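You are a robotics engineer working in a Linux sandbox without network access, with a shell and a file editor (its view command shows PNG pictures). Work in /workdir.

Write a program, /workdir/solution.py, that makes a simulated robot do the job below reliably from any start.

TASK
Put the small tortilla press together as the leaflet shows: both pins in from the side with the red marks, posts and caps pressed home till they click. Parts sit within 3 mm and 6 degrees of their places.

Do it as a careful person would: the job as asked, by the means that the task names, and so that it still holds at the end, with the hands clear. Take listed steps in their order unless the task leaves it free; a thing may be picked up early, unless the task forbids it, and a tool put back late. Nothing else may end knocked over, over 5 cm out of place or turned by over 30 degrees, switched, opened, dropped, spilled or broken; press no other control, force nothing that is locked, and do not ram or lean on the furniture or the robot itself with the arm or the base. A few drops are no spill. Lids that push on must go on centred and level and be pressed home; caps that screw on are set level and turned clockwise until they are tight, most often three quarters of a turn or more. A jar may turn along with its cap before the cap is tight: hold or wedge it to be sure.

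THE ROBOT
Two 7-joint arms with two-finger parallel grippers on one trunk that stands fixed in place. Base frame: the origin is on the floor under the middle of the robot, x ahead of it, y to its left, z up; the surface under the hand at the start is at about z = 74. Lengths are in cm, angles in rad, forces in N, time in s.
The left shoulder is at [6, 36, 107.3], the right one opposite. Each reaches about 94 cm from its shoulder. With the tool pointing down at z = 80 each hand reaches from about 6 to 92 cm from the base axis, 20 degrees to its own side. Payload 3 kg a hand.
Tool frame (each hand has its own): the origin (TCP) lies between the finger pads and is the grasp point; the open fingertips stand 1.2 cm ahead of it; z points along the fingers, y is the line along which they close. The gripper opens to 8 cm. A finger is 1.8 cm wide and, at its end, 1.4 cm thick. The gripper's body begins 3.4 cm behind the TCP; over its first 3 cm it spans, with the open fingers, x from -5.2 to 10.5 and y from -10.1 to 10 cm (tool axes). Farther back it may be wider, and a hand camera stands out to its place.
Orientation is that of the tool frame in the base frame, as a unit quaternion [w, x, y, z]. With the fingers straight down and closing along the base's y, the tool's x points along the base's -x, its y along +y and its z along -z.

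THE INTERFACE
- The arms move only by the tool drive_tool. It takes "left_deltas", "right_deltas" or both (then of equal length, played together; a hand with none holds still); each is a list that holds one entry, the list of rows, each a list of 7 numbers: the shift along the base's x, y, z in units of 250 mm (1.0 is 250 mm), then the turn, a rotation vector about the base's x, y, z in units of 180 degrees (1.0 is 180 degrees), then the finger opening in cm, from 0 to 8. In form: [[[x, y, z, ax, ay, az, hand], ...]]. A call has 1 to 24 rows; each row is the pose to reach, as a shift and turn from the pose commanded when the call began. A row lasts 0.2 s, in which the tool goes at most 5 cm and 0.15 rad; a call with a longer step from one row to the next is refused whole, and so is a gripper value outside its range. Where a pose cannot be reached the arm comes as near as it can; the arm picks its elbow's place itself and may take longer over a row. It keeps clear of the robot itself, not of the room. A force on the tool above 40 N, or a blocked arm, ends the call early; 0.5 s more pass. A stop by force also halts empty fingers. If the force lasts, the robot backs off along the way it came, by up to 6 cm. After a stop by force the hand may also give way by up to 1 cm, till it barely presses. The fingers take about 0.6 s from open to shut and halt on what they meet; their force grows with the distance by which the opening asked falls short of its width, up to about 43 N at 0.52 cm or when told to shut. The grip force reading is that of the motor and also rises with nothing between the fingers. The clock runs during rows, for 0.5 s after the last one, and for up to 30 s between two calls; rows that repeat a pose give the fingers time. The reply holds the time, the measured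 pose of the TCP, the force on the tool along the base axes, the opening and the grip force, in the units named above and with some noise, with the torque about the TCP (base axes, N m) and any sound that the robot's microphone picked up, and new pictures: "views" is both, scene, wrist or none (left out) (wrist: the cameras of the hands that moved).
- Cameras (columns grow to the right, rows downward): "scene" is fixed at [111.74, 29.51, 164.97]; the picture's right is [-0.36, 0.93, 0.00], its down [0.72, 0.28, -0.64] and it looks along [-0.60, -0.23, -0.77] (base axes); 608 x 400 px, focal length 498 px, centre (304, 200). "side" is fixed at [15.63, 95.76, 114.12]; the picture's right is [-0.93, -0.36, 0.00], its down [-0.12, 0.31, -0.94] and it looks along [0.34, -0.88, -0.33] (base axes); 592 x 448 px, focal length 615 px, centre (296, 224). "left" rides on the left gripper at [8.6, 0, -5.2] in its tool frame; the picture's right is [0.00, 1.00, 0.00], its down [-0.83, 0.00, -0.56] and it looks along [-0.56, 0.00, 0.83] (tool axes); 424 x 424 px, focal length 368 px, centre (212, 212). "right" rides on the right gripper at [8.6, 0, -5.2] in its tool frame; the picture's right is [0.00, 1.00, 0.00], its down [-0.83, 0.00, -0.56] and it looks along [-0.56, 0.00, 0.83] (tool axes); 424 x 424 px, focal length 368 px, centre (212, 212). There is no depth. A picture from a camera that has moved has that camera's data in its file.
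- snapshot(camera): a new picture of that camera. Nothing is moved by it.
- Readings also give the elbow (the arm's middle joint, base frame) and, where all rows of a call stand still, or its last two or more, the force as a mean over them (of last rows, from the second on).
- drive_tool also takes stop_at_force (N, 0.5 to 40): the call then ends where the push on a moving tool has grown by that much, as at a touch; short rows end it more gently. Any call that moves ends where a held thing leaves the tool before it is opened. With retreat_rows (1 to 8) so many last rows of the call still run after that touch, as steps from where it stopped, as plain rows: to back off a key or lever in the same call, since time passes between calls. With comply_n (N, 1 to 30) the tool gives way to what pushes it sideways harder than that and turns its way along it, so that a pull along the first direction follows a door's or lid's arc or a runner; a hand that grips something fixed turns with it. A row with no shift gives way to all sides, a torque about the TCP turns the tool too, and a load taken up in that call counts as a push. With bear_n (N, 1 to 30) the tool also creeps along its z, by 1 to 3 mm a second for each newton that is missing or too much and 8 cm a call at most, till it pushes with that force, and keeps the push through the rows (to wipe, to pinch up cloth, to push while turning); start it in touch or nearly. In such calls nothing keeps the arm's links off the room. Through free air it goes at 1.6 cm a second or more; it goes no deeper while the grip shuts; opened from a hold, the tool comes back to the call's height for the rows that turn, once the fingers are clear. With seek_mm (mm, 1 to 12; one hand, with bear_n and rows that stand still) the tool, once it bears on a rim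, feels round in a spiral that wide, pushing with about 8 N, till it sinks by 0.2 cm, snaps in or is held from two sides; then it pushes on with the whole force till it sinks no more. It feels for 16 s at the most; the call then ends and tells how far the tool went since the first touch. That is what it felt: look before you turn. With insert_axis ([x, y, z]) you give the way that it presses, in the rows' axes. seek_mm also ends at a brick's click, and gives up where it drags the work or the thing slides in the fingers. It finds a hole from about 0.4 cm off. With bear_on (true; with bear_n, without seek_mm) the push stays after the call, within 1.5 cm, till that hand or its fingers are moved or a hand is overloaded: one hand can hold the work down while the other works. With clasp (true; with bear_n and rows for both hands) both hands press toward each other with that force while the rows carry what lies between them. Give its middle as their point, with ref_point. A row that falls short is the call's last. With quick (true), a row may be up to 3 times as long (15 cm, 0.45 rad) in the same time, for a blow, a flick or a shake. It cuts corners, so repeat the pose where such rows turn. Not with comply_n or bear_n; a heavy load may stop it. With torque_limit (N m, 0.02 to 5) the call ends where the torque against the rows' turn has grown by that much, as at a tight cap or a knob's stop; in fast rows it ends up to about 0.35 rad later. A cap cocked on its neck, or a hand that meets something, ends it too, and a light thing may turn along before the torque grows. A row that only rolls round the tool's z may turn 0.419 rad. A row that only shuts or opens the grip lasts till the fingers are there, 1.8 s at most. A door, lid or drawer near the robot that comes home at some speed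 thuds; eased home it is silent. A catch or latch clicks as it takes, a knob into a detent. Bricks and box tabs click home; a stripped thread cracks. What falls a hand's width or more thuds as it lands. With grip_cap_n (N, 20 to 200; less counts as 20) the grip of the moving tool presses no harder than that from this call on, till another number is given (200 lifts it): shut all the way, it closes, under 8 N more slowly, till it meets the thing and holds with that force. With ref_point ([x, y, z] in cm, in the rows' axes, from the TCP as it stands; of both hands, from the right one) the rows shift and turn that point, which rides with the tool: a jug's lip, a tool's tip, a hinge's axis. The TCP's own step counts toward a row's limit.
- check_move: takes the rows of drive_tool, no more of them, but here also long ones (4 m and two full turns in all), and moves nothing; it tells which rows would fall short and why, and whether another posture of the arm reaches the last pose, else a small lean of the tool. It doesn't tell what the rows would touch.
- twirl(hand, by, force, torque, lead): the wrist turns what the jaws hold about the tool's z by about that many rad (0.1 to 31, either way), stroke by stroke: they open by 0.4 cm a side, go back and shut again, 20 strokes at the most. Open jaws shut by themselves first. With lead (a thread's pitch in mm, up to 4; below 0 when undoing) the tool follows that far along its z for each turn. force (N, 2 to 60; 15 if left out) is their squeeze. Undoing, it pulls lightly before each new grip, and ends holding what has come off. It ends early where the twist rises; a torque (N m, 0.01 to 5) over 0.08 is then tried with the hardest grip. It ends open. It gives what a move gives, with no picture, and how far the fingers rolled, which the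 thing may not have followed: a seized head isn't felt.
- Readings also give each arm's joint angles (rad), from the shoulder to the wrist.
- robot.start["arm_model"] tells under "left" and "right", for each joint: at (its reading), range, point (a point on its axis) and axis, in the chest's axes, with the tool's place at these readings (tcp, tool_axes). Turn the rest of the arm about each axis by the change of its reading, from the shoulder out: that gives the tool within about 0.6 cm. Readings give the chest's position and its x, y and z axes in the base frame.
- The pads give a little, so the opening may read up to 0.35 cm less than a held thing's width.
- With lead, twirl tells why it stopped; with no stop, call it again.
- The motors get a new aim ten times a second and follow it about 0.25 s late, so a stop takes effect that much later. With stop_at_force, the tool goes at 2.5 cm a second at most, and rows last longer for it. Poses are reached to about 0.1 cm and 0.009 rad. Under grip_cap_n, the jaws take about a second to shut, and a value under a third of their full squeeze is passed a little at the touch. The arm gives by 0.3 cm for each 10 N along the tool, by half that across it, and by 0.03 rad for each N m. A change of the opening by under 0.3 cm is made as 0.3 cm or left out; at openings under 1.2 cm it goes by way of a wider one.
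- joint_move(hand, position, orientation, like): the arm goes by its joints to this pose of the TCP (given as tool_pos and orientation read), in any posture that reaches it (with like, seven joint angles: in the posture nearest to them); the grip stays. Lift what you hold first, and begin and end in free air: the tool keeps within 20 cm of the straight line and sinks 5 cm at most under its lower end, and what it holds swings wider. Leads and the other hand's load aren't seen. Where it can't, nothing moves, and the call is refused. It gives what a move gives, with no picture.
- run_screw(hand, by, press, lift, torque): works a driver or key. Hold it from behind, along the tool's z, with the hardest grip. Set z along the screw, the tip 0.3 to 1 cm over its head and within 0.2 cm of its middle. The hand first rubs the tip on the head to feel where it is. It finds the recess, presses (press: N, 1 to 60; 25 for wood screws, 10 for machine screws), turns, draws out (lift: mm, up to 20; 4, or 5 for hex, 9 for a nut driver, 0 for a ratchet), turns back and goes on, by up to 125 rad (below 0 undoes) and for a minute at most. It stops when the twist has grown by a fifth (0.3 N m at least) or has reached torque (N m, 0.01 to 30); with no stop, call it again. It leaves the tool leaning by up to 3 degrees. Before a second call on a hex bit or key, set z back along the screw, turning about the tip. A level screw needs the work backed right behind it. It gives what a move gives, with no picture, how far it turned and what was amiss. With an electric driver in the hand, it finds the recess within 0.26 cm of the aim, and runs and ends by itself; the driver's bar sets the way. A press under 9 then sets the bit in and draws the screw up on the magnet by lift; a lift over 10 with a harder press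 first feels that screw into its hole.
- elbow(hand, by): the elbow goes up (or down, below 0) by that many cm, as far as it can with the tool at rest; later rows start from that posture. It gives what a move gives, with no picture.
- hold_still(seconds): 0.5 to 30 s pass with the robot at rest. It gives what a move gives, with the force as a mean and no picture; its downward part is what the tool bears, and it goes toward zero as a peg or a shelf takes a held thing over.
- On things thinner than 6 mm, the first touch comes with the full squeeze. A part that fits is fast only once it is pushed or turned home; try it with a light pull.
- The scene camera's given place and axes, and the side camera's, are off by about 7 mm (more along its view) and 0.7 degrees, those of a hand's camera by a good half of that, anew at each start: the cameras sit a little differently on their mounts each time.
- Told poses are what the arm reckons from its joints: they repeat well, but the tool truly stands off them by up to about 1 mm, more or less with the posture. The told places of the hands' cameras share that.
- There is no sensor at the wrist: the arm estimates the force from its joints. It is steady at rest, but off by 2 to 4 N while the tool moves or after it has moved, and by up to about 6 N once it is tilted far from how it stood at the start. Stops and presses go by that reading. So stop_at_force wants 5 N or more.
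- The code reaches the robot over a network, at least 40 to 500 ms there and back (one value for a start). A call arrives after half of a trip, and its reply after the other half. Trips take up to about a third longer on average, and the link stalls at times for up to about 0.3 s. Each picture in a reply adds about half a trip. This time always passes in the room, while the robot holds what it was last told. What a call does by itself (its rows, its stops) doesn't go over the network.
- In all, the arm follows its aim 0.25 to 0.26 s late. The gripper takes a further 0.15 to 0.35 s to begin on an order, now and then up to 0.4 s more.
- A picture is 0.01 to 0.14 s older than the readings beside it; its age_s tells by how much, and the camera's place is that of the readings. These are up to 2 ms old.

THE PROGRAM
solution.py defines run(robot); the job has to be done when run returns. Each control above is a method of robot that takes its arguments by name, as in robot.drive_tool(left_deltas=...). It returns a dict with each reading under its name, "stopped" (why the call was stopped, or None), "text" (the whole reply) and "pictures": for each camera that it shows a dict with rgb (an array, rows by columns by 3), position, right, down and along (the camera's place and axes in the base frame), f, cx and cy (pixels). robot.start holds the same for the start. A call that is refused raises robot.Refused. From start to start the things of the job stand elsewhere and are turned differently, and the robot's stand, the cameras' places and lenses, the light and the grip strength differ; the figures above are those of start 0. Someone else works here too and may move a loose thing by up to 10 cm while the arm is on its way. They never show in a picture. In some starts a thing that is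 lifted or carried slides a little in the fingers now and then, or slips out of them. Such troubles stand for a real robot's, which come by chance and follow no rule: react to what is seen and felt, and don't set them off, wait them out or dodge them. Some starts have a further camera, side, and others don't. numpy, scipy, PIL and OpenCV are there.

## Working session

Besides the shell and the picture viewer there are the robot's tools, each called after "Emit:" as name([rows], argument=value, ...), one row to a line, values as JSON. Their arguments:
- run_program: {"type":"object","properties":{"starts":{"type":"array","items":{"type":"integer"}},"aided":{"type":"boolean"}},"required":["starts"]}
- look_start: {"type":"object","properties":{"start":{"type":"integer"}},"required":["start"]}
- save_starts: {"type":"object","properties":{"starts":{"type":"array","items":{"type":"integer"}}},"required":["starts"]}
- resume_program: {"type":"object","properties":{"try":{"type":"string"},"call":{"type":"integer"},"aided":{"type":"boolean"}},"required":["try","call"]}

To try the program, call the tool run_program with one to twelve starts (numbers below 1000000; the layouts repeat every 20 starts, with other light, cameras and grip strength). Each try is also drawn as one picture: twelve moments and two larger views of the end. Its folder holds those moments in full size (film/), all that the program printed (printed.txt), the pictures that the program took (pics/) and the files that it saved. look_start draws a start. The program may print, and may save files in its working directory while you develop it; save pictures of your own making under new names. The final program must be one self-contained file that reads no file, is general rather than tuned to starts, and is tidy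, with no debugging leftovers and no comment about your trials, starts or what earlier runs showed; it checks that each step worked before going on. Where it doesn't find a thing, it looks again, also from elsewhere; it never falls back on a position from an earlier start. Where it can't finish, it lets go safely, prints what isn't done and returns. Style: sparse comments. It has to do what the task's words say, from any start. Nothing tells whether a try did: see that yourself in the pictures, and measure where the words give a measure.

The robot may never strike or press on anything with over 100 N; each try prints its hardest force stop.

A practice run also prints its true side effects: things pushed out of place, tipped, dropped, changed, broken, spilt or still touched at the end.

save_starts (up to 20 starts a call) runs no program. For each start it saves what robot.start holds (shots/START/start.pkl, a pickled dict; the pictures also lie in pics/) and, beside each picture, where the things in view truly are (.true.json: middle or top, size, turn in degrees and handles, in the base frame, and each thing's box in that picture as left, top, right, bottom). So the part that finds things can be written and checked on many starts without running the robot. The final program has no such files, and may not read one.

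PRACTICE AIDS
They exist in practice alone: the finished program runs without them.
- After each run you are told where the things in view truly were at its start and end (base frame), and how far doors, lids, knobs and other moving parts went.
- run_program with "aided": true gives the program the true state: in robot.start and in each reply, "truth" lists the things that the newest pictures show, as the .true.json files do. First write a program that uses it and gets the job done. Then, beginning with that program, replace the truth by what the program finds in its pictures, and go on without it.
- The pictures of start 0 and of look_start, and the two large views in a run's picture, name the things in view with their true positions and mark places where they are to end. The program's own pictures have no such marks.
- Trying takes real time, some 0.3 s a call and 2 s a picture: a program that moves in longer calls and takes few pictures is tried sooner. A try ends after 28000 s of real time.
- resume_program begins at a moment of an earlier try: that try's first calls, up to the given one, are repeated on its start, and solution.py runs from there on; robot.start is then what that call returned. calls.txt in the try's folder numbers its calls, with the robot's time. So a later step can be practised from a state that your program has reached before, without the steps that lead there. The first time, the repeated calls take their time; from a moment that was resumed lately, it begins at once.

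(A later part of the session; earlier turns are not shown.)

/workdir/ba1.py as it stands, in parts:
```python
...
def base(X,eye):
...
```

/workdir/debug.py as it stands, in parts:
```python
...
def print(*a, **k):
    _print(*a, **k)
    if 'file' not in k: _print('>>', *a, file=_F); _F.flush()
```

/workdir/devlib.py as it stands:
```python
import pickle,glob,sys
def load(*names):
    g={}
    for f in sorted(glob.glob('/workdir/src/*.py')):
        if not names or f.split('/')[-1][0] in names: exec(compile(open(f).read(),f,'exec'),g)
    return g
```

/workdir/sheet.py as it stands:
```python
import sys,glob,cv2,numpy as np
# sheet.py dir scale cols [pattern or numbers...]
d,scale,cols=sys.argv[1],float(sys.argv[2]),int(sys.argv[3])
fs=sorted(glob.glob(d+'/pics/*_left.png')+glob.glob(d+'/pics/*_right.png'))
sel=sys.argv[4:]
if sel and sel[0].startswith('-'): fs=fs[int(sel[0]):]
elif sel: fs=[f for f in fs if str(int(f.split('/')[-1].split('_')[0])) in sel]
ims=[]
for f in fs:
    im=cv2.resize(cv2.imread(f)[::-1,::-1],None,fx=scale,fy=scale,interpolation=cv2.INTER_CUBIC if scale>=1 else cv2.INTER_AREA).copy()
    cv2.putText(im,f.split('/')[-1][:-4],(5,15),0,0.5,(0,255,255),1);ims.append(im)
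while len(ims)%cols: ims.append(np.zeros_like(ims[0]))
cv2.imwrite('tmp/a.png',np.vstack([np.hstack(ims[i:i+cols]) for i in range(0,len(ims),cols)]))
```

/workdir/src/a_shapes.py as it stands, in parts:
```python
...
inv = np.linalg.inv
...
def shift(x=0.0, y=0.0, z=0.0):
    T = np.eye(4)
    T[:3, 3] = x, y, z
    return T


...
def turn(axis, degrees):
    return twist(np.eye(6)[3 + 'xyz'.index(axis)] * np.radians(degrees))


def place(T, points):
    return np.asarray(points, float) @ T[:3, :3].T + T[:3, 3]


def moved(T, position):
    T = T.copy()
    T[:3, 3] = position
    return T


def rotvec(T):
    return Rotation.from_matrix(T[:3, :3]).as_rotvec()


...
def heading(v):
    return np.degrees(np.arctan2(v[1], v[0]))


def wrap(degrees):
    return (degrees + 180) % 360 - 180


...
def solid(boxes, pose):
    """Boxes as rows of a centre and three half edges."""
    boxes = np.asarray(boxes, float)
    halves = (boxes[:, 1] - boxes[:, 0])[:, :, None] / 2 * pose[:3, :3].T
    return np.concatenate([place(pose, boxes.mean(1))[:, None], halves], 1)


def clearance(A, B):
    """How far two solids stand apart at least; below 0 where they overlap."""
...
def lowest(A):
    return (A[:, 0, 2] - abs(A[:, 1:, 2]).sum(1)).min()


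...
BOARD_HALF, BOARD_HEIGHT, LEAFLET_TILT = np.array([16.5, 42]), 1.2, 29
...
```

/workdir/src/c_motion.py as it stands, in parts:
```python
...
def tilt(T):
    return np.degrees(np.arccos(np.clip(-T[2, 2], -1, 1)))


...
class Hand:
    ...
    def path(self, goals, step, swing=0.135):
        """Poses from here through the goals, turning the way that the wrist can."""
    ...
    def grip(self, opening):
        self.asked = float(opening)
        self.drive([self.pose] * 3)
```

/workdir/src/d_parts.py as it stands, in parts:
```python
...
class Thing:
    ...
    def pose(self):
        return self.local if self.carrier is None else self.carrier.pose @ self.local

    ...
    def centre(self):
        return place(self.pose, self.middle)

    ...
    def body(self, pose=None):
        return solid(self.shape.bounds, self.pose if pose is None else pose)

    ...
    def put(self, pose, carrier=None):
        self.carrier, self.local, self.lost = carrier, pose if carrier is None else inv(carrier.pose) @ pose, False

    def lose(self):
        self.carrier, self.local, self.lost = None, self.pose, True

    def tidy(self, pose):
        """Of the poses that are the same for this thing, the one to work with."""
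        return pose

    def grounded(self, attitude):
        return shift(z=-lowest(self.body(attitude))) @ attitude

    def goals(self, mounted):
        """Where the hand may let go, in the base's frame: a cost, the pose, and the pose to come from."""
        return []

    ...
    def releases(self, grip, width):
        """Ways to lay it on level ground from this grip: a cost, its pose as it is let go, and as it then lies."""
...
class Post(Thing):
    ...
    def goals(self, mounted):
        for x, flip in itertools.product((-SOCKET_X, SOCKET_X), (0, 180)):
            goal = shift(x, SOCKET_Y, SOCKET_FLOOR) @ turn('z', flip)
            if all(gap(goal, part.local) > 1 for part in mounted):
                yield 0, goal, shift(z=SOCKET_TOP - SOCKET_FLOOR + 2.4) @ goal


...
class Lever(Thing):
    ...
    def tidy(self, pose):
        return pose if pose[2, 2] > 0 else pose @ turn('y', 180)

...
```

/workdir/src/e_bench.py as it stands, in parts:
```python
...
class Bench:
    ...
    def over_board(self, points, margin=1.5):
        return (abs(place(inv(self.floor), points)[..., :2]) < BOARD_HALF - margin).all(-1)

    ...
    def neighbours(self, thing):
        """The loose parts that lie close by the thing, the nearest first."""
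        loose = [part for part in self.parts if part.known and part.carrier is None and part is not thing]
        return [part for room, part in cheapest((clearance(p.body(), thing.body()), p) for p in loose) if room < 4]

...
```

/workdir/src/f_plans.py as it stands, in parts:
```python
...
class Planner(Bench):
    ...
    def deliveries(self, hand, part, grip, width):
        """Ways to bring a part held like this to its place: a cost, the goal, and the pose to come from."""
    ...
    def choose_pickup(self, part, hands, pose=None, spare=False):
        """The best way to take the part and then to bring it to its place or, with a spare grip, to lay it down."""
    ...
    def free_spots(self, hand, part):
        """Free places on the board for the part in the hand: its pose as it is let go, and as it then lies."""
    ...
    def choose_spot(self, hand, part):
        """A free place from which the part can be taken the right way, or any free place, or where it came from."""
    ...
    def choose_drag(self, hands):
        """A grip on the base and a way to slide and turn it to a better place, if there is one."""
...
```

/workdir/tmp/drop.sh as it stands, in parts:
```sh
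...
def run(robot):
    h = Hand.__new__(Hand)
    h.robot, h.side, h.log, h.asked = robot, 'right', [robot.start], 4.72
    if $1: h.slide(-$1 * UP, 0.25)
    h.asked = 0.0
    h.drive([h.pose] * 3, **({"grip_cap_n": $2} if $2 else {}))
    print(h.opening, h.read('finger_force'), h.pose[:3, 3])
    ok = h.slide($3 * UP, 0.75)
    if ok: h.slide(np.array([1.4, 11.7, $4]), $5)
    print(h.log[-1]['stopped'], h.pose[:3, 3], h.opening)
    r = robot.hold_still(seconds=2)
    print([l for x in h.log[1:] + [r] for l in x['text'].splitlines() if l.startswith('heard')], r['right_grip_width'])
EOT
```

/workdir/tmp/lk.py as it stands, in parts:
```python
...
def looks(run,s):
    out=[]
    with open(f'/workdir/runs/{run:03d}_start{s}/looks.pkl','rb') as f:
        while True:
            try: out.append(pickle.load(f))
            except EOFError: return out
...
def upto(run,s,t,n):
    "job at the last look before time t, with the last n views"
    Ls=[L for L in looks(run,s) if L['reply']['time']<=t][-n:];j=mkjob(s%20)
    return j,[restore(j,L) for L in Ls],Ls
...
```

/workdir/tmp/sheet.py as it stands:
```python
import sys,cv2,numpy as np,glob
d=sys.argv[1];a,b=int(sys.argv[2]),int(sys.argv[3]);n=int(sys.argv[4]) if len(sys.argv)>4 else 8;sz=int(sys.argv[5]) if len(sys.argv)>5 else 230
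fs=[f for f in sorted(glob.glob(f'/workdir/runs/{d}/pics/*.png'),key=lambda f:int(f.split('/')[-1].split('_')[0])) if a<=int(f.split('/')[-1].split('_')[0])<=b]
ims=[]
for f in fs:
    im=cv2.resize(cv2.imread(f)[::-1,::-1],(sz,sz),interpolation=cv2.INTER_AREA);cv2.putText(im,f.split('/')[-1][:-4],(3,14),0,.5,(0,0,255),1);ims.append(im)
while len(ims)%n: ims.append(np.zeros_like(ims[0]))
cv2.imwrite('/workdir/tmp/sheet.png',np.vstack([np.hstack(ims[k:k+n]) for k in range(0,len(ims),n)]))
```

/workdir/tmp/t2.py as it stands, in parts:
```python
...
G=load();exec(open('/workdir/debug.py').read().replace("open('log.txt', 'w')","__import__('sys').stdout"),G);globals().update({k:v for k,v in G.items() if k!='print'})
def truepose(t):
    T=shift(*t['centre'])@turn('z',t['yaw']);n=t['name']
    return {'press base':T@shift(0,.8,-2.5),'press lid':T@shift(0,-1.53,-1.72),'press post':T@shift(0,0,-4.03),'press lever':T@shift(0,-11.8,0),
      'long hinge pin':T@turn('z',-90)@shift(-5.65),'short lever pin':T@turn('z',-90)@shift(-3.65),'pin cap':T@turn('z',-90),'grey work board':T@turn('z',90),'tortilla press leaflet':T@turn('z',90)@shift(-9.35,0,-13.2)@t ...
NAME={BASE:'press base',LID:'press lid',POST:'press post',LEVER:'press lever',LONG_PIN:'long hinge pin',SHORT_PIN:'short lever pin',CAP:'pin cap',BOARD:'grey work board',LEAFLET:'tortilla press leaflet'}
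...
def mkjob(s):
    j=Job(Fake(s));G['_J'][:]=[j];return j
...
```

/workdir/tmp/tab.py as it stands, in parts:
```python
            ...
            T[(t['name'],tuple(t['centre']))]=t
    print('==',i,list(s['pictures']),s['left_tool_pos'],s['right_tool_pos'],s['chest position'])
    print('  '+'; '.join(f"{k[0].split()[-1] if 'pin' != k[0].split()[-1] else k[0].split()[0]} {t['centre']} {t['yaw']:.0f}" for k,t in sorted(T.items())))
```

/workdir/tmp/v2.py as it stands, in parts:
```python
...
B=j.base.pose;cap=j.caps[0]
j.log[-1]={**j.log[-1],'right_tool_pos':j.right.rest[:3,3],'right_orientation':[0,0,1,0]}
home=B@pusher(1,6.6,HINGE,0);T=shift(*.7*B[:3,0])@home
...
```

View /workdir/tmp/sheet.png

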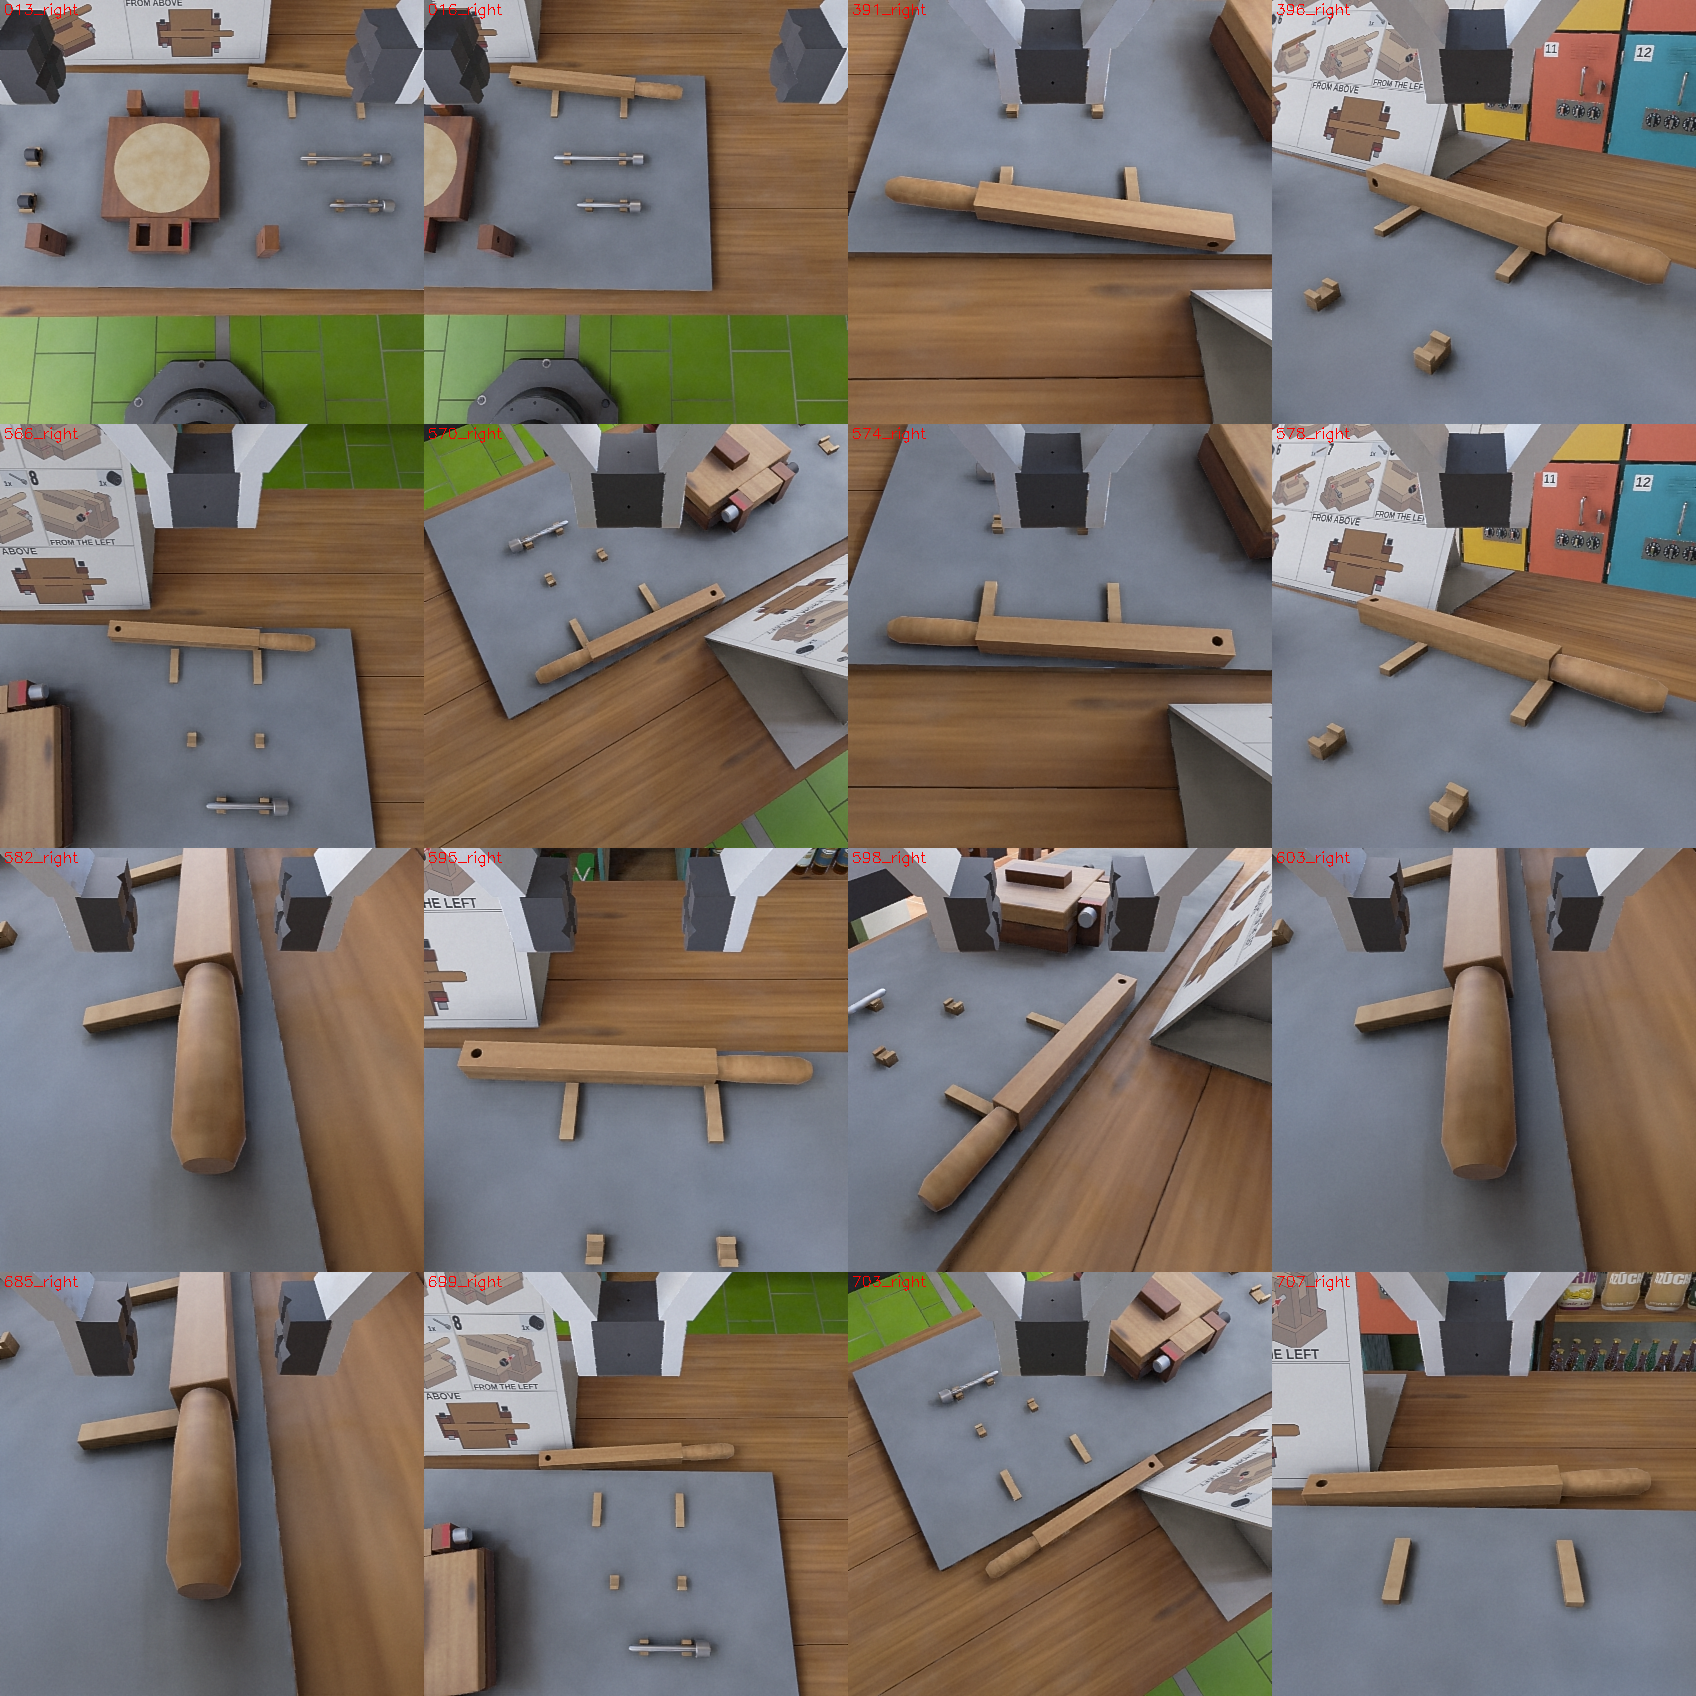

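```bash
cd /workdir && ls runs/*/looks.pkl | grep -E 'start(4|24|44)/' ; cat tmp/t2.py | head -40; cat > tmp/t22.py <<'E'
from lk import *
import json
j,V,Ls=upto(36,44,60,1)
Ls=looks(36,44)
print([(round(L['reply']['time']),L['side']) for L in Ls][:60])
E
cd tmp && python3 t22.py
```

```text
runs/024_start4/looks.pkl
runs/034_start24/looks.pkl
runs/036_start44/looks.pkl
import sys,time,pickle,os; sys.path.insert(0,'/workdir')
from devlib import *
G=load();exec(open('/workdir/debug.py').read().replace("open('log.txt', 'w')","__import__('sys').stdout"),G);globals().update({k:v for k,v in G.items() if k!='print'})
def truepose(t):
    T=shift(*t['centre'])@turn('z',t['yaw']);n=t['name']
    return {'press base':T@shift(0,.8,-2.5),'press lid':T@shift(0,-1.53,-1.72),'press post':T@shift(0,0,-4.03),'press lever':T@shift(0,-11.8,0),
      'long hinge pin':T@turn('z',-90)@shift(-5.65),'short lever pin':T@turn('z',-90)@shift(-3.65),'pin cap':T@turn('z',-90),'grey work board':T@turn('z',90),'tortilla press leaflet':T@turn('z',90)@shift(-9.35,0,-13.2)@turn('y',29)}.get(n)
NAME={BASE:'press base',LID:'press lid',POST:'press post',LEVER:'press lever',LONG_PIN:'long hinge pin',SHORT_PIN:'short lever pin',CAP:'pin cap',BOARD:'grey work board',LEAFLET:'tortilla press leaflet'}
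class Fake:
    def __init__(s,n): s.start=pickle.load(open(f'/workdir/shots/{n}/start.pkl','rb'))
def mkjob(s):
    j=Job(Fake(s));G['_J'][:]=[j];return j
def views(j,D,names):
    out=[]
    for n in names:
        p=D['pics'][n];r={**j.robot.start,**p['read'],'pictures':{p['side']:p}};h=getattr(j,p['side'])
        r[h.other.side+'_tool_pos']=h.other.rest[:3,3];j.log.append(r);out.append(View(h,r,j.things))
    return out
if __name__=='__main__':
  G['note']=lambda w,t,p,*v: LAST.append(v)
  for s in map(int,sys.argv[1:]):
    LAST=[];j=mkjob(s);D=pickle.load(open(f'/workdir/runs/004_start{s}/exp3.pkl','rb'));V=views(j,D,['o0','o1','o2','o3']);out=[]
    def rep(t,t0):
        tr=[truepose(x) for x in D['truth'] if x['name']==NAME[t.shape]]
        e=min([(round(float(gap(t.pose,T)),1),round(angle(t.pose,T))) for T in tr]) if t.known and tr else None
        out.append(f"{t.name[:5]} {e} {LAST[-1][0]:.2f}")
    table=(15,-60),(105,80)
    t0=time.time();j.find(j.board,V,*table,cell=.5,yaws=(-20,20),least=.05);rep(j.board,t0)
    t0=time.time();j.find_setting(V);rep(j.leaflet,t0)
    t0=time.time();j.find(j.base,V,*j.on_board(8),least=.1);rep(j.base,t0)
    for h in j.hands: j.base.put(calibrate(h,views(j,D,[f'{h.side}{i}' for i in(1,2,3,6)]),j.base)[0])
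    for t in(j.board,j.leaflet): t0=time.time();j.find_setting(V);rep(t,t0)
    for t in(j.lid,j.lever,*j.posts,*j.pins,*j.caps): t0=time.time();j.find(t,V,*j.on_board(9));rep(t,t0)
    print(s,'; '.join(out))
[(4, 'left'), (8, 'left'), (15, 'right'), (19, 'right'), (32, 'left'), (35, 'left'), (38, 'left'), (43, 'left'), (52, 'right'), (55, 'right'), (58, 'right'), (63, 'right'), (103, 'left'), (108, 'left'), (118, 'left'), (129, 'left'), (134, 'right'), (139, 'right'), (172, 'right'), (177, 'right'), (191, 'right'), (210, 'right'), (214, 'right'), (235, 'left'), (239, 'left'), (249, 'right'), (252, 'right'), (288, 'left'), (290, 'left'), (297, 'right'), (299, 'right'), (335, 'left'), (340, 'left'), (357, 'left'), (362, 'left'), (387, 'left'), (389, 'left'), (396, 'right'), (399, 'right'), (433, 'left'), (436, 'left'), (442, 'right'), (445, 'right'), (482, 'left'), (486, 'left'), (506, 'left'), (509, 'left'), (517, 'right'), (520, 'right'), (554, 'left'), (557, 'left'), (565, 'right'), (568, 'right'), (603, 'left'), (607, 'left'), (628, 'left'), (632, 'left'), (639, 'right'), (642, 'right'), (676, 'left')]
```

```bash
cd /workdir && cat > tmp/t22.py <<'E'
from lk import *
import json
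Ls=looks(36,44)
for L in Ls[::6]:
    print(round(L['reply']['time']),[(n,c) for n,lost,local,c in L['state'] if c])
j,V,Ls=upto(36,44,10000,1)
for t in j.things+[j.board]: print(t.name,t.known,t.centre.round(1),round(heading(t.pose[:3,0])))
E
cd tmp && python3 t22.py; python3 - <<'E'
import sys; sys.path.insert(0,'/workdir/tmp')
from lk import *
Ls=looks(34,24)
for L in Ls[::6]:
    print(round(L['reply']['time']),[(n,c) for n,lost,local,c in L['state'] if c])
E
```

```text
4 []
38 []
103 []
172 [('first post', 'base')]
239 [('first post', 'base')]
299 [('first post', 'base')]
389 [('first post', 'base')]
445 [('first post', 'base')]
520 [('first post', 'base')]
607 [('first post', 'base')]
678 [('first post', 'base')]
752 [('first post', 'base')]
809 [('first post', 'base')]
886 [('first post', 'base')]
971 [('first post', 'base')]
1042 [('first post', 'base')]
1117 [('first post', 'base')]
1178 [('first post', 'base')]
1252 [('first post', 'base')]
leaflet True [76.6  8.8 74.4] 0
base True [57.   3.3 78. ] -91
first post True [48.   5.6 81.4] 89
second post False [47.8  1.5 80.3] -90
lid True [61.8 38.6 77.2] 131
long pin True [ 59.5 -23.4  76.1] 90
long pin's cap True [60.1 22.3 76.4] 90
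lever True [ 70.9 -22.1  77.1] 171
short pin True [ 52.3 -25.   76.1] 91
short pin's cap True [53.1 22.4 76.4] 89
board True [57.8  3.4 75.2] -1
5 []
38 []
104 []
171 [('first post', 'base')]
260 [('first post', 'base'), ('second post', 'base')]
321 [('first post', 'base'), ('second post', 'base')]
380 [('first post', 'base'), ('second post', 'base'), ('lid', 'base')]
426 [('first post', 'base'), ('second post', 'base'), ('lid', 'base'), ('long pin', 'right')]
517 [('first post', 'base'), ('second post', 'base'), ('lid', 'base'), ('long pin', 'base'), ("long pin's cap", 'left')]
618 [('first post', 'base'), ('second post', 'base'), ('lid', 'base'), ('long pin', 'base'), ("long pin's cap", 'base'), ('lever', 'right')]
676 [('first post', 'base'), ('second post', 'base'), ('lid', 'base'), ('long pin', 'base'), ("long pin's cap", 'base'), ('lever', 'base'), ('short pin', 'right')]
763 [('first post', 'base'), ('second post', 'base'), ('lid', 'base'), ('long pin', 'base'), ("long pin's cap", 'base'), ('lever', 'base'), ('short pin', 'base'), ("short pin's cap", 'left')]
848 [('first post', 'base'), ('second post', 'base'), ('lid', 'base'), ('long pin', 'base'), ("long pin's cap", 'base'), ('lever', 'base'), ('short pin', 'base'), ("short pin's cap", 'base')]
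```

```bash
cd /workdir && cat > tmp/t22.py <<'E'
from lk import *
import json,time
j,V,Ls=upto(34,24,590,2)
j.cradles=[]
part=j.lever
print(part.carrier, part.centre, heading(part.pose[:3,0]), j.base.centre)
j.log[-1]={**j.log[-1],'left_tool_pos':j.left.rest[:3,3],'left_orientation':[0,0,1,0]}
j.cradles=[part.body(),*(p.body() for p in j.pins[1:]+j.caps[1:])]
T0=part.pose
for dx,side in ((1.5,90),(1.5,-90),(5,90)):
    T=shift(dx,0,0)@T0
    T=moved(T,[*T[:2,3],j.level+1.1-(1.2 if dx>4 else 0)]);T=shift(*T[:3,3])@turn('z',heading(T[:3,0]))@turn('y',side)
    part.put(part.tidy(T));part.taken_from=part.pose
    p=j.choose_pickup(part,j.hands); q=j.choose_pickup(part,j.hands,spare=True)
    print(dx,side,p and p.cost, q and (round(q.cost,2),q.hand.side,q.width,q.gape,round(tilt(part.pose@q.roll@q.grip)),q.grip[:3,3],np.degrees(rotvec(q.roll)),[(round(c,2),np.degrees(rotvec(r)).round(),round(lowest(part.body(r)),1)) for c,r,_ in part.releases(q.grip,q.width)]))
    if q:
        h=q.hand;Tt=shift(z=3)@part.pose@q.roll@q.grip
        j.log.append({**j.log[-1],'right_tool_pos':Tt[:3,3],'right_orientation':np.roll(Rotation.from_matrix(Tt[:3,:3]).as_quat(),1),'right_grip_width':q.width})
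        part.put(h.pose@inv(q.grip),h)
        t=time.time();sp=list(j.free_spots(h,part));print(len(sp),time.time()-t)
        for s in sp[:5]: print('  ',place(s[1],part.middle),heading(s[1][:3,0]))
        print(j.choose_spot(h,part)[1].round(2))
        part.lose()
E
cd tmp && python3 t22.py
```

```text
None [ 71.2  -22.03  76.75] 172.05118703874285 [52.94  5.49 77.9 ]
1.5 90 None (np.float64(4.33), 'right', 2.06, 1.1, 15, array([-0.87, 19.3 ,  0.23]), array([0., 0., 0.]), [(np.float64(3.93), array([ 0., 33.,  0.]), np.float64(2.9))])
4 0.10924291610717773
   [58.17 27.4  76.34] 44.168404815347756
   [58.22 31.4  76.34] 44.168404815347756
   [62.22 31.34 76.34] 44.168404815347756
   [58.34 39.4  76.33] 89.16840196142189
[[ 0.72 -0.7  -0.   66.39]
 [ 0.7   0.72  0.   18.93]
 [-0.   -0.    1.   76.35]
 [ 0.    0.    0.    1.  ]]
1.5 -90 None (np.float64(4.33), 'right', 2.06, 1.1, 15, array([ 0.87, 19.3 , -0.23]), array([0., 0., 0.]), [(np.float64(3.93), array([  -0., -147.,   -0.]), np.float64(2.9))])
4 0.10909223556518555
   [58.17 27.4  76.34] -135.83159518465223
   [62.22 31.34 76.34] -135.83159518465223
   [58.22 31.4  76.34] -135.83159518465223
   [58.34 39.4  76.33] -90.83159803857811
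[[-0.72 -0.7   0.   66.39]
 [-0.7   0.72 -0.   18.93]
 [ 0.   -0.   -1.   76.35]
 [ 0.    0.    0.    1.  ]]
5 90 None None
```

```bash
cd /workdir && for f in runs/0[23]*/log.txt; do grep -B3 "slipped out" $f | grep -E '^  !|slipped' | cut -c1-150 | sed "s|^|$(echo $f | cut -d/ -f2) |"; done | head -80; grep -c slipped runs/05[34]*/printed.txt | grep -v ':0'
```

```text
022_start9   ! 211s left [ 40.67  52.49 100.91] ['heard: thud', 'stopped in row 11 (left hand): the held thing left the tool; the commanded pose is now the measu
022_start9 >> Trouble: the second post slipped out of the left hand.
023_start3   ! 312s left [44.27 42.14 81.52] ['stopped in row 5 (left hand): the held thing left the tool; the commanded pose is now the measured one']
023_start3 >> Trouble: the lid slipped out of the left hand.
023_start3   ! 355s left [44.21 42.13 90.  ] ['stopped in row 5 (left hand): the held thing left the tool; the commanded pose is now the measured one']
023_start3 >> Trouble: the lid slipped out of the left hand.
024_start5   ! 319s left [53.03 37.44 86.89] ['stopped in row 4 (left hand): the held thing left the tool; the commanded pose is now the measured one']
024_start5 >> Trouble: the lid slipped out of the left hand.
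024_start7   ! 662s right [36.13 -7.22 82.66] ['stopped in row 5 (right hand): the held thing left the tool; the commanded pose is now the measured one']
024_start7 >> Trouble: the short pin slipped out of the right hand.
024_start8   ! 723s right [46.82 -8.   82.68] ['stopped in row 8 (right hand): the held thing left the tool; the commanded pose is now the measured one']
024_start8 >> Trouble: the short pin slipped out of the right hand.
024_start9   ! 654s right [ 62.04 -12.65  84.25] ['stopped in row 8 (right hand): the held thing left the tool; the commanded pose is now the measured one']
024_start9 >> Trouble: the long pin slipped out of the right hand.
030_start21   ! 391s right [ 51.02 -16.64  84.29] ['stopped in row 4 (right hand): the held thing left the tool; the commanded pose is now the measured one']
030_start21 >> Trouble: the long pin slipped out of the right hand.
030_start36   ! 335s left [43.84  6.96 84.24] ['stopped in row 6 (left hand): the held thing left the tool; the commanded pose is now the measured one']
030_start36 >> Trouble: the lid slipped out of the left hand.
030_start37   ! 407s right [ 44.5  -20.17  79.67] ['stopped in row 5 (right hand): the held thing left the tool; the commanded pose is now the measured one']
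030_start37 >> Trouble: the long pin slipped out of the right hand.
030_start38   ! 134s left [36.46 17.81 84.95] ['stopped in row 5 (left hand): the held thing left the tool; the commanded pose is now the measured one']
030_start38 >> Trouble: the first post slipped out of the left hand.
030_start38   ! 384s right [ 37.1  -18.7   93.21] ['heard: thud', 'stopped in row 17 (right hand): the held thing left the tool; the commanded pose is now the mea
030_start38 >> Trouble: the first post slipped out of the right hand.
034_start22   ! 468s right [ 57.9  -26.04  79.7 ] ['stopped in row 5 (right hand): the held thing left the tool; the commanded pose is now the measured one']
034_start22 >> Trouble: the long pin slipped out of the right hand.
034_start22   ! 636s left [60.4  18.7  84.28] ['stopped in row 9 (left hand): the held thing left the tool; the commanded pose is now the measured one']
034_start22 >> Trouble: the long pin's cap slipped out of the left hand.
034_start32   ! 523s right [ 45.63 -18.65  84.26] ['stopped in row 4 (right hand): the held thing left the tool; the commanded pose is now the measured one']
034_start32 >> Trouble: the long pin slipped out of the right hand.
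036_start42   ! 679s right [ 44.5  -12.87  82.03] ['stopped in row 8 (right hand): the held thing left the tool; the commanded pose is now the measured one']
036_start42 >> Trouble: the short pin slipped out of the right hand.
036_start42   ! 735s right [ 45.84 -14.7   79.72] ['stopped in row 5 (right hand): the held thing left the tool; the commanded pose is now the measured one']
036_start42 >> Trouble: the short pin slipped out of the right hand.
036_start44   ! 200s right [47.08 -6.07 86.56] ['stopped in row 4 (right hand): the held thing left the tool; the commanded pose is now the measured one']
036_start44 >> Trouble: the second post slipped out of the right hand.
036_start47   ! 1022s left [32.63 19.98 84.51] ['stopped in row 11 (left hand): the held thing left the tool; the commanded pose is now the measured one']
036_start47 >> Trouble: the short pin's cap slipped out of the left hand.
036_start50   ! 268s left [64.22 52.93 81.5 ] ['stopped in row 5 (left hand): the held thing left the tool; the commanded pose is now the measured one']
036_start50 >> Trouble: the lid slipped out of the left hand.
runs/054_start61/printed.txt:1
runs/054_start64/printed.txt:5
runs/054_start66/printed.txt:2
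```

```bash
cd /workdir && cat runs/054_start61/printed.txt | head -5; ls runs/054_start61/pics | grep png | tr '\n' ' ' | cut -c1-1500
```

```text
Trouble: the short pin slipped out of the right hand.
Trouble: the short pin is nowhere to be seen.
Trouble: the short pin is nowhere to be seen.
Trouble: the short pin is nowhere to be seen.
Trouble: the short pin is nowhere to be seen.
000_left.png 000_right.png 000_scene.png 000_side.png 003_left.png 006_left.png 012_right.png 016_right.png 023_left.png 027_left.png 030_left.png 034_left.png 040_right.png 043_right.png 047_right.png 051_right.png 057_right.png 060_right.png 066_right.png 075_right.png 078_left.png 082_left.png 101_right.png 105_right.png 111_left.png 115_left.png 124_left.png 132_left.png 137_right.png 140_right.png 161_left.png 165_left.png 171_left.png 181_left.png 184_left.png 189_left.png 193_left.png 198_left.png 206_left.png 210_right.png 213_right.png 225_left.png 230_left.png 235_right.png 239_right.png 244_right.png 251_right.png 254_left.png 258_left.png 281_left.png 285_left.png 292_left.png 303_left.png 306_right.png 314_right.png 349_right.png 353_right.png 357_right.png 366_right.png 369_left.png 380_right.png 384_right.png 387_right.png 391_right.png 395_right.png 411_right.png 415_right.png 420_left.png 423_left.png 430_right.png 433_right.png 439_left.png 442_left.png 447_right.png 450_right.png 460_right.png 464_right.png 467_left.png 470_left.png 477_right.png 480_right.png 485_left.png 488_left.png 494_right.png 497_right.png 506_right.png 511_right.png 514_left.png 517_left.png 523_right.png 526_right.png 532_left.png 535_left.png 540_right.png 543_right.png 552_right.png 557_right.png 560_left.png 563_left.png 569_right.png 572_right.png 578_left.png 581_left.png 586_right.png 589_right.png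 598_right.png 602_right.png 606_left.png 609_left.png 615_right.png 618_right.
```

```bash
cd /workdir && python3 tmp/sheet.py 054_start61 380 433 4 400; for k in 395 411 415; do cat runs/054_start61/pics/${k}_right.json; echo; done; sed -n '355,385p' runs/054_start61/calls.txt | tr '\n' ';'
```

```text
{"position": [43.63, -26.21, 85.16], "right": [-1.0, -0.0063, 0.008], "down": [-0.0006, 0.8207, 0.5714], "along": [-0.0102, 0.5713, -0.8207], "f": 368.3, "cx": 212.0, "cy": 212.0, "age_s": 0.044}
{"position": [30.18, -1.0, 112.73], "right": [0.4964, 0.868, -0.0082], "down": [0.8218, -0.4668, 0.3267], "along": [0.2798, -0.1689, -0.9451], "f": 368.3, "cx": 212.0, "cy": 212.0, "age_s": 0.048}
{"position": [54.31, -7.49, 112.66], "right": [-0.0047, -1.0, 0.0029], "down": [-0.943, 0.0054, 0.3328], "along": [-0.3328, -0.0012, -0.943], "f": 368.3, "cx": 212.0, "cy": 212.0, "age_s": 0.051}
355 703.1 s drive_tool;356 703.2 s check_move;357 704.4 s drive_tool;358 704.5 s check_move;359 705.3 s drive_tool;360 705.4 s check_move;361 706.3 s drive_tool;362 706.4 s check_move;363 709.6 s drive_tool;364 709.9 s check_move;365 712.8 s drive_tool;366 713.6 s drive_tool;367 713.8 s check_move;368 718.8 s drive_tool;369 721.2 s drive_tool;370 721.9 s drive_tool;371 738.5 s check_move;372 740.1 s drive_tool;373 741.9 s drive_tool;374 742.6 s drive_tool;375 742.8 s check_move;376 744.5 s drive_tool;377 745.3 s drive_tool;378 745.4 s check_move;379 747.8 s drive_tool;380 747.9 s check_move;381 752.8 s drive_tool;382 754.6 s drive_tool;383 756.5 s drive_tool;384 757.3 s drive_tool;385 757.4 s check_move;
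```

View /workdir/tmp/sheet.png

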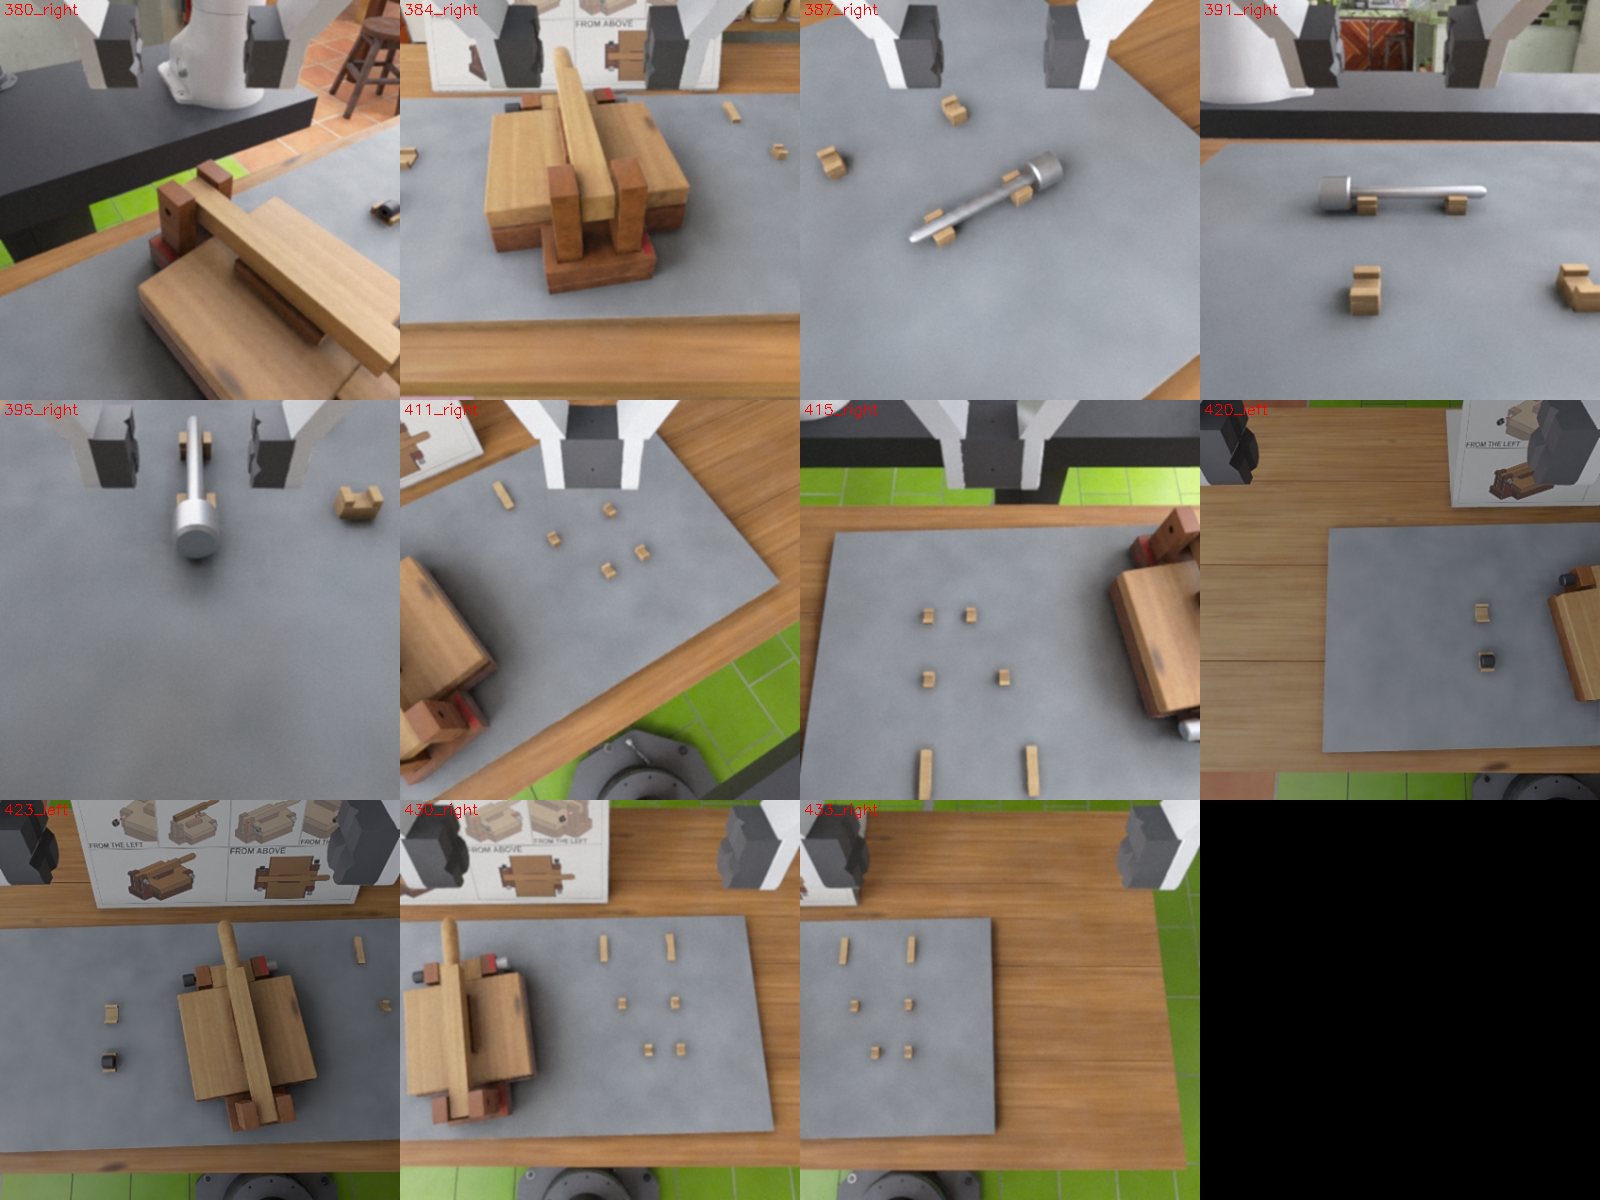

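```bash
cd /workdir && ls shots/0 shots/0/pics; python3 - <<'E'
import json,glob
for s in range(20):
    names={}
    for f in glob.glob(f'shots/{s}/pics/*.true.json'):
        d=json.load(open(f)); d=d if isinstance(d,list) else d.get('things',d)
        for t in d: names[(t['name'],tuple(round(x) for x in t.get('centre',t.get('top',[0]))))]=t
    print(s,len(names))
print([(k,v.get('size')) for k,v in names.items()])
E
cat devlib.py | head -30; cat tmp/ed.py
```

```text
shots/0:
pics
start.pkl

shots/0/pics:
000_left.json
000_left.png
000_left.true.json
000_right.json
000_right.png
000_right.true.json
000_scene.json
000_scene.png
000_scene.true.json
000_side.json
000_side.png
000_side.true.json
0 11
1 11
2 11
3 11
4 11
5 11
6 11
7 11
8 11
9 11
10 10
11 11
12 11
13 11
14 11
15 11
16 11
17 11
18 11
19 11
[(('press base', (46, 15, 78)), [16.0, 22.4, 5.0]), (('press lid', (43, 45, 77)), [16.0, 17.3, 3.5]), (('press lever', (47, -23, 76)), [2.2, 26.0, 2.2]), (('long hinge pin', (43, -16, 76)), [1.8, 1.8, 12.9]), (('short lever pin', (36, -17, 76)), [1.8, 1.8, 8.9]), (('press post', (32, 25, 79)), [1.7, 2.9, 8.1]), (('press post', (31, -3, 79)), [1.7, 2.9, 8.1]), (('pin cap', (45, 30, 76)), [1.8, 1.8, 1.7]), (('pin cap', (38, 30, 76)), [1.8, 1.8, 1.7]), (('tortilla press leaflet', (72, 16, 87)), [42.0, 19.3, 26.5]), (('grey work board', (42, 11, 75)), [84.0, 33.0, 2.2])]
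import pickle,glob,sys
def load(*names):
    g={}
    for f in sorted(glob.glob('/workdir/src/*.py')):
        if not names or f.split('/')[-1][0] in names: exec(compile(open(f).read(),f,'exec'),g)
    return g
def sub(p,*pairs):
    s=open(p).read()
    for a,b in pairs:
        assert s.count(a)==1,(a,s.count(a))
        s=s.replace(a,b)
    open(p,'w').write(s)
def between(p,a,b,new):
    s=open(p).read()
    assert s.count(a)==1,(a,s.count(a))
    i=s.index(a);k=s.index(b,i+1) if b else len(s)
    open(p,'w').write(s[:i]+new+s[k:])
```

```bash
cd /workdir && cat > tmp/cover.py <<'E'
from t2 import *
import json,glob,collections
G['note']=lambda *a:None
def sethand(j,h,T,w):
    j.log.append({**j.log[-1],h.side+'_tool_pos':T[:3,3],h.side+'_orientation':np.roll(Rotation.from_matrix(T[:3,:3]).as_quat(),1),h.side+'_grip_width':w})
def world(s):
    j=mkjob(s);ts={}
    for f in glob.glob(f'/workdir/shots/{s}/pics/*.true.json'):
        d=json.load(open(f)); d=d if isinstance(d,list) else d.get('things',d)
        for t in d: ts[(t['name'],tuple(round(x) for x in t['centre']))]=t
    ts=sorted(ts.values(),key=lambda t:-t['centre'][0])
    for th in j.things+[j.board]:
        c=[t for t in ts if t['name']==NAME[th.shape]]
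        if not c: return None
        ts.remove(c[0]);th.put(truepose(c[0]))
    j.level=j.base.pose[2,3];j.board.put(moved(j.board.pose,[*j.board.pose[:2,3],j.level]))
    for p in (*j.pins,*j.caps): p.put(p.tidy(p.pose))
    for h in j.hands: sethand(j,h,h.rest,4)
    j.cradles=[p.body() for p in (j.lever,*j.pins,*j.caps)]
    if hasattr(j,'note_cradles'): j.note_cradles()
    return j
def stages(j):
    for part in j.parts:
        if part not in (*j.posts,j.lever):
            d=j.choose_drag(j.hands)
            if d: j.base.put(d[1][-1])
        p=j.choose_pickup(part,j.hands)
        _,goal,hover=j.deliveries(p.hand,part,p.grip,p.width)[0] if p else next(part.goals(j.base.mounted))
        if not hasattr(j,'note_cradles'): j.cradles.append(part.body())
        yield part,part.pose,j.base.pose@hover
        part.put(j.base.pose@getattr(part,'seat',goal),j.base)
def drop(j,part,a,b,rng,table):
    others=np.concatenate([t.body() for t in j.things if t is not part])
    for _ in range(300):
        k=rng.random();sig=7 if isinstance(part,Round) else 4
        c=place(a,part.middle)*(1-k)+place(b,part.middle)*k+rng.normal(0,sig,3)
        atts={Post:[shift(),turn('y',90),turn('x',90),turn('y',-90),turn('x',-90)],Lid:[shift()],Lever:[shift(),turn('y',90)],Pin:[turn('y',3.5)],Cap:[shift(),shift(),turn('y',90),turn('y',-90)]}[type(part)]
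        n=rng.integers(len(atts));R=part.grounded(atts[n])
        yaw=rng.uniform(0,360) if not isinstance(part,(Lid,Lever)) else heading(a[:3,0])+k*wrap(heading(b[:3,0])-heading(a[:3,0]))+rng.normal(0,15)
        T=shift(*c[:2],j.level-1.2*table)@turn('z',yaw)@shift(*-place(R,part.middle)*[1,1,0])@R
        corners=place(T,np.reshape(part.shape.bounds,(-1,3)))
        if clearance(part.body(T),others)<0: continue
        if not table and j.over_board(place(T,part.middle),1): return T,n
        board=solid([((*-BOARD_HALF,-20),(*BOARD_HALF,0))],j.floor)
        if table and clearance(part.body(T),board)>0 and place(inv(j.floor),place(T,part.middle))[0]>-20.5: return T,n
    return None,None
def recover(j,part,T):
    part.put(part.tidy(T));part.taken_from=part.pose
    for n in range(4):
        if j.choose_pickup(part,j.hands): return 'ok%d'%n
        q=j.choose_pickup(part,j.hands,spare=True)
        if not q: return 'no pickup%d'%n+(' (neighbour)' if j.neighbours(part) else '')
        h=q.hand;sethand(j,h,shift(z=3)@part.pose@q.roll@q.grip,q.width);part.taken_from=part.pose
        part.put(h.pose@inv(q.grip),h)
        release,rest=j.choose_spot(h,part);sethand(j,h,h.rest,4);part.put(part.tidy(rest))
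        if rest is part.taken_from: return 'no spot'
    return 'circles'
if __name__=='__main__':
    kinds=sys.argv[1].split(',');N=int(sys.argv[2]);res=collections.defaultdict(collections.Counter);bad=[]
    for s in range(20):
        j=world(s)
        if not j: continue
        rng=np.random.default_rng(s)
        for part,a,b in stages(j):
            if type(part).__name__ not in kinds: continue
            for table in (0,1):
                for _ in range(N if not table else N//2):
                    T,n=drop(j,part,a,b,rng,table)
                    if T is None: break
                    r=recover(j,part,T);res[type(part).__name__,int(n),table][r]+=1
                    if not r.startswith('ok'): bad.append((s,part.name,n,table,r,T))
    for k in sorted(res): print(k,dict(res[k]))
    pickle.dump(bad,open('/workdir/tmp/bad_%s.pkl'%sys.argv[1],'wb'))
E
cd tmp && (time python3 cover.py Lever,Lid 6) 2>&1 & cd /workdir/tmp; (time python3 cover.py Post,Pin,Cap 4) 2>&1; wait
```

```text
('Lever', 0, 0) {'ok0': 63}
('Lever', 0, 1) {'no pickup0': 4}
('Lever', 1, 0) {'no spot': 42, 'no pickup0 (neighbour)': 1, 'no pickup0': 5, 'ok1': 3}
('Lever', 1, 1) {'no pickup0': 2}
('Lid', 0, 0) {'ok0': 114}

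real	2m3.576s
user	2m2.635s
sys	0m0.099s
('Cap', 0, 0) {'ok0': 34, 'ok1': 4, 'no pickup0': 1}
('Cap', 0, 1) {'no pickup0': 23}
('Cap', 1, 0) {'ok0': 29, 'ok1': 5, 'no pickup0': 3}
('Cap', 1, 1) {'no pickup0': 22}
('Cap', 2, 0) {'ok1': 40}
('Cap', 2, 1) {'no pickup0': 17}
('Cap', 3, 0) {'ok1': 34, 'no pickup0': 1, 'ok2': 1}
('Cap', 3, 1) {'no pickup0': 11}
('Pin', 0, 0) {'ok0': 113, 'ok1': 24, 'no pickup0': 12, 'no pickup0 (neighbour)': 3}
('Pin', 0, 1) {'no pickup0': 62, 'no pickup0 (neighbour)': 1}
('Post', 0, 0) {'ok0': 41}
('Post', 0, 1) {'ok0': 24}
('Post', 1, 0) {'ok1': 18, 'circles': 1, 'no pickup0 (neighbour)': 1, 'ok0': 7, 'no pickup0': 5}
('Post', 1, 1) {'no pickup0': 8}
('Post', 2, 0) {'ok1': 11, 'ok0': 17, 'no pickup0': 2}
('Post', 2, 1) {'no pickup0': 8}
('Post', 3, 0) {'ok1': 8, 'circles': 1, 'no pickup0 (neighbour)': 2, 'no pickup0': 3, 'ok0': 1}
('Post', 3, 1) {'no pickup0': 3}
('Post', 4, 0) {'ok0': 21, 'ok1': 13}
('Post', 4, 1) {'no pickup0': 12}

real	8m28.557s
user	8m25.815s
sys	0m0.115s
```

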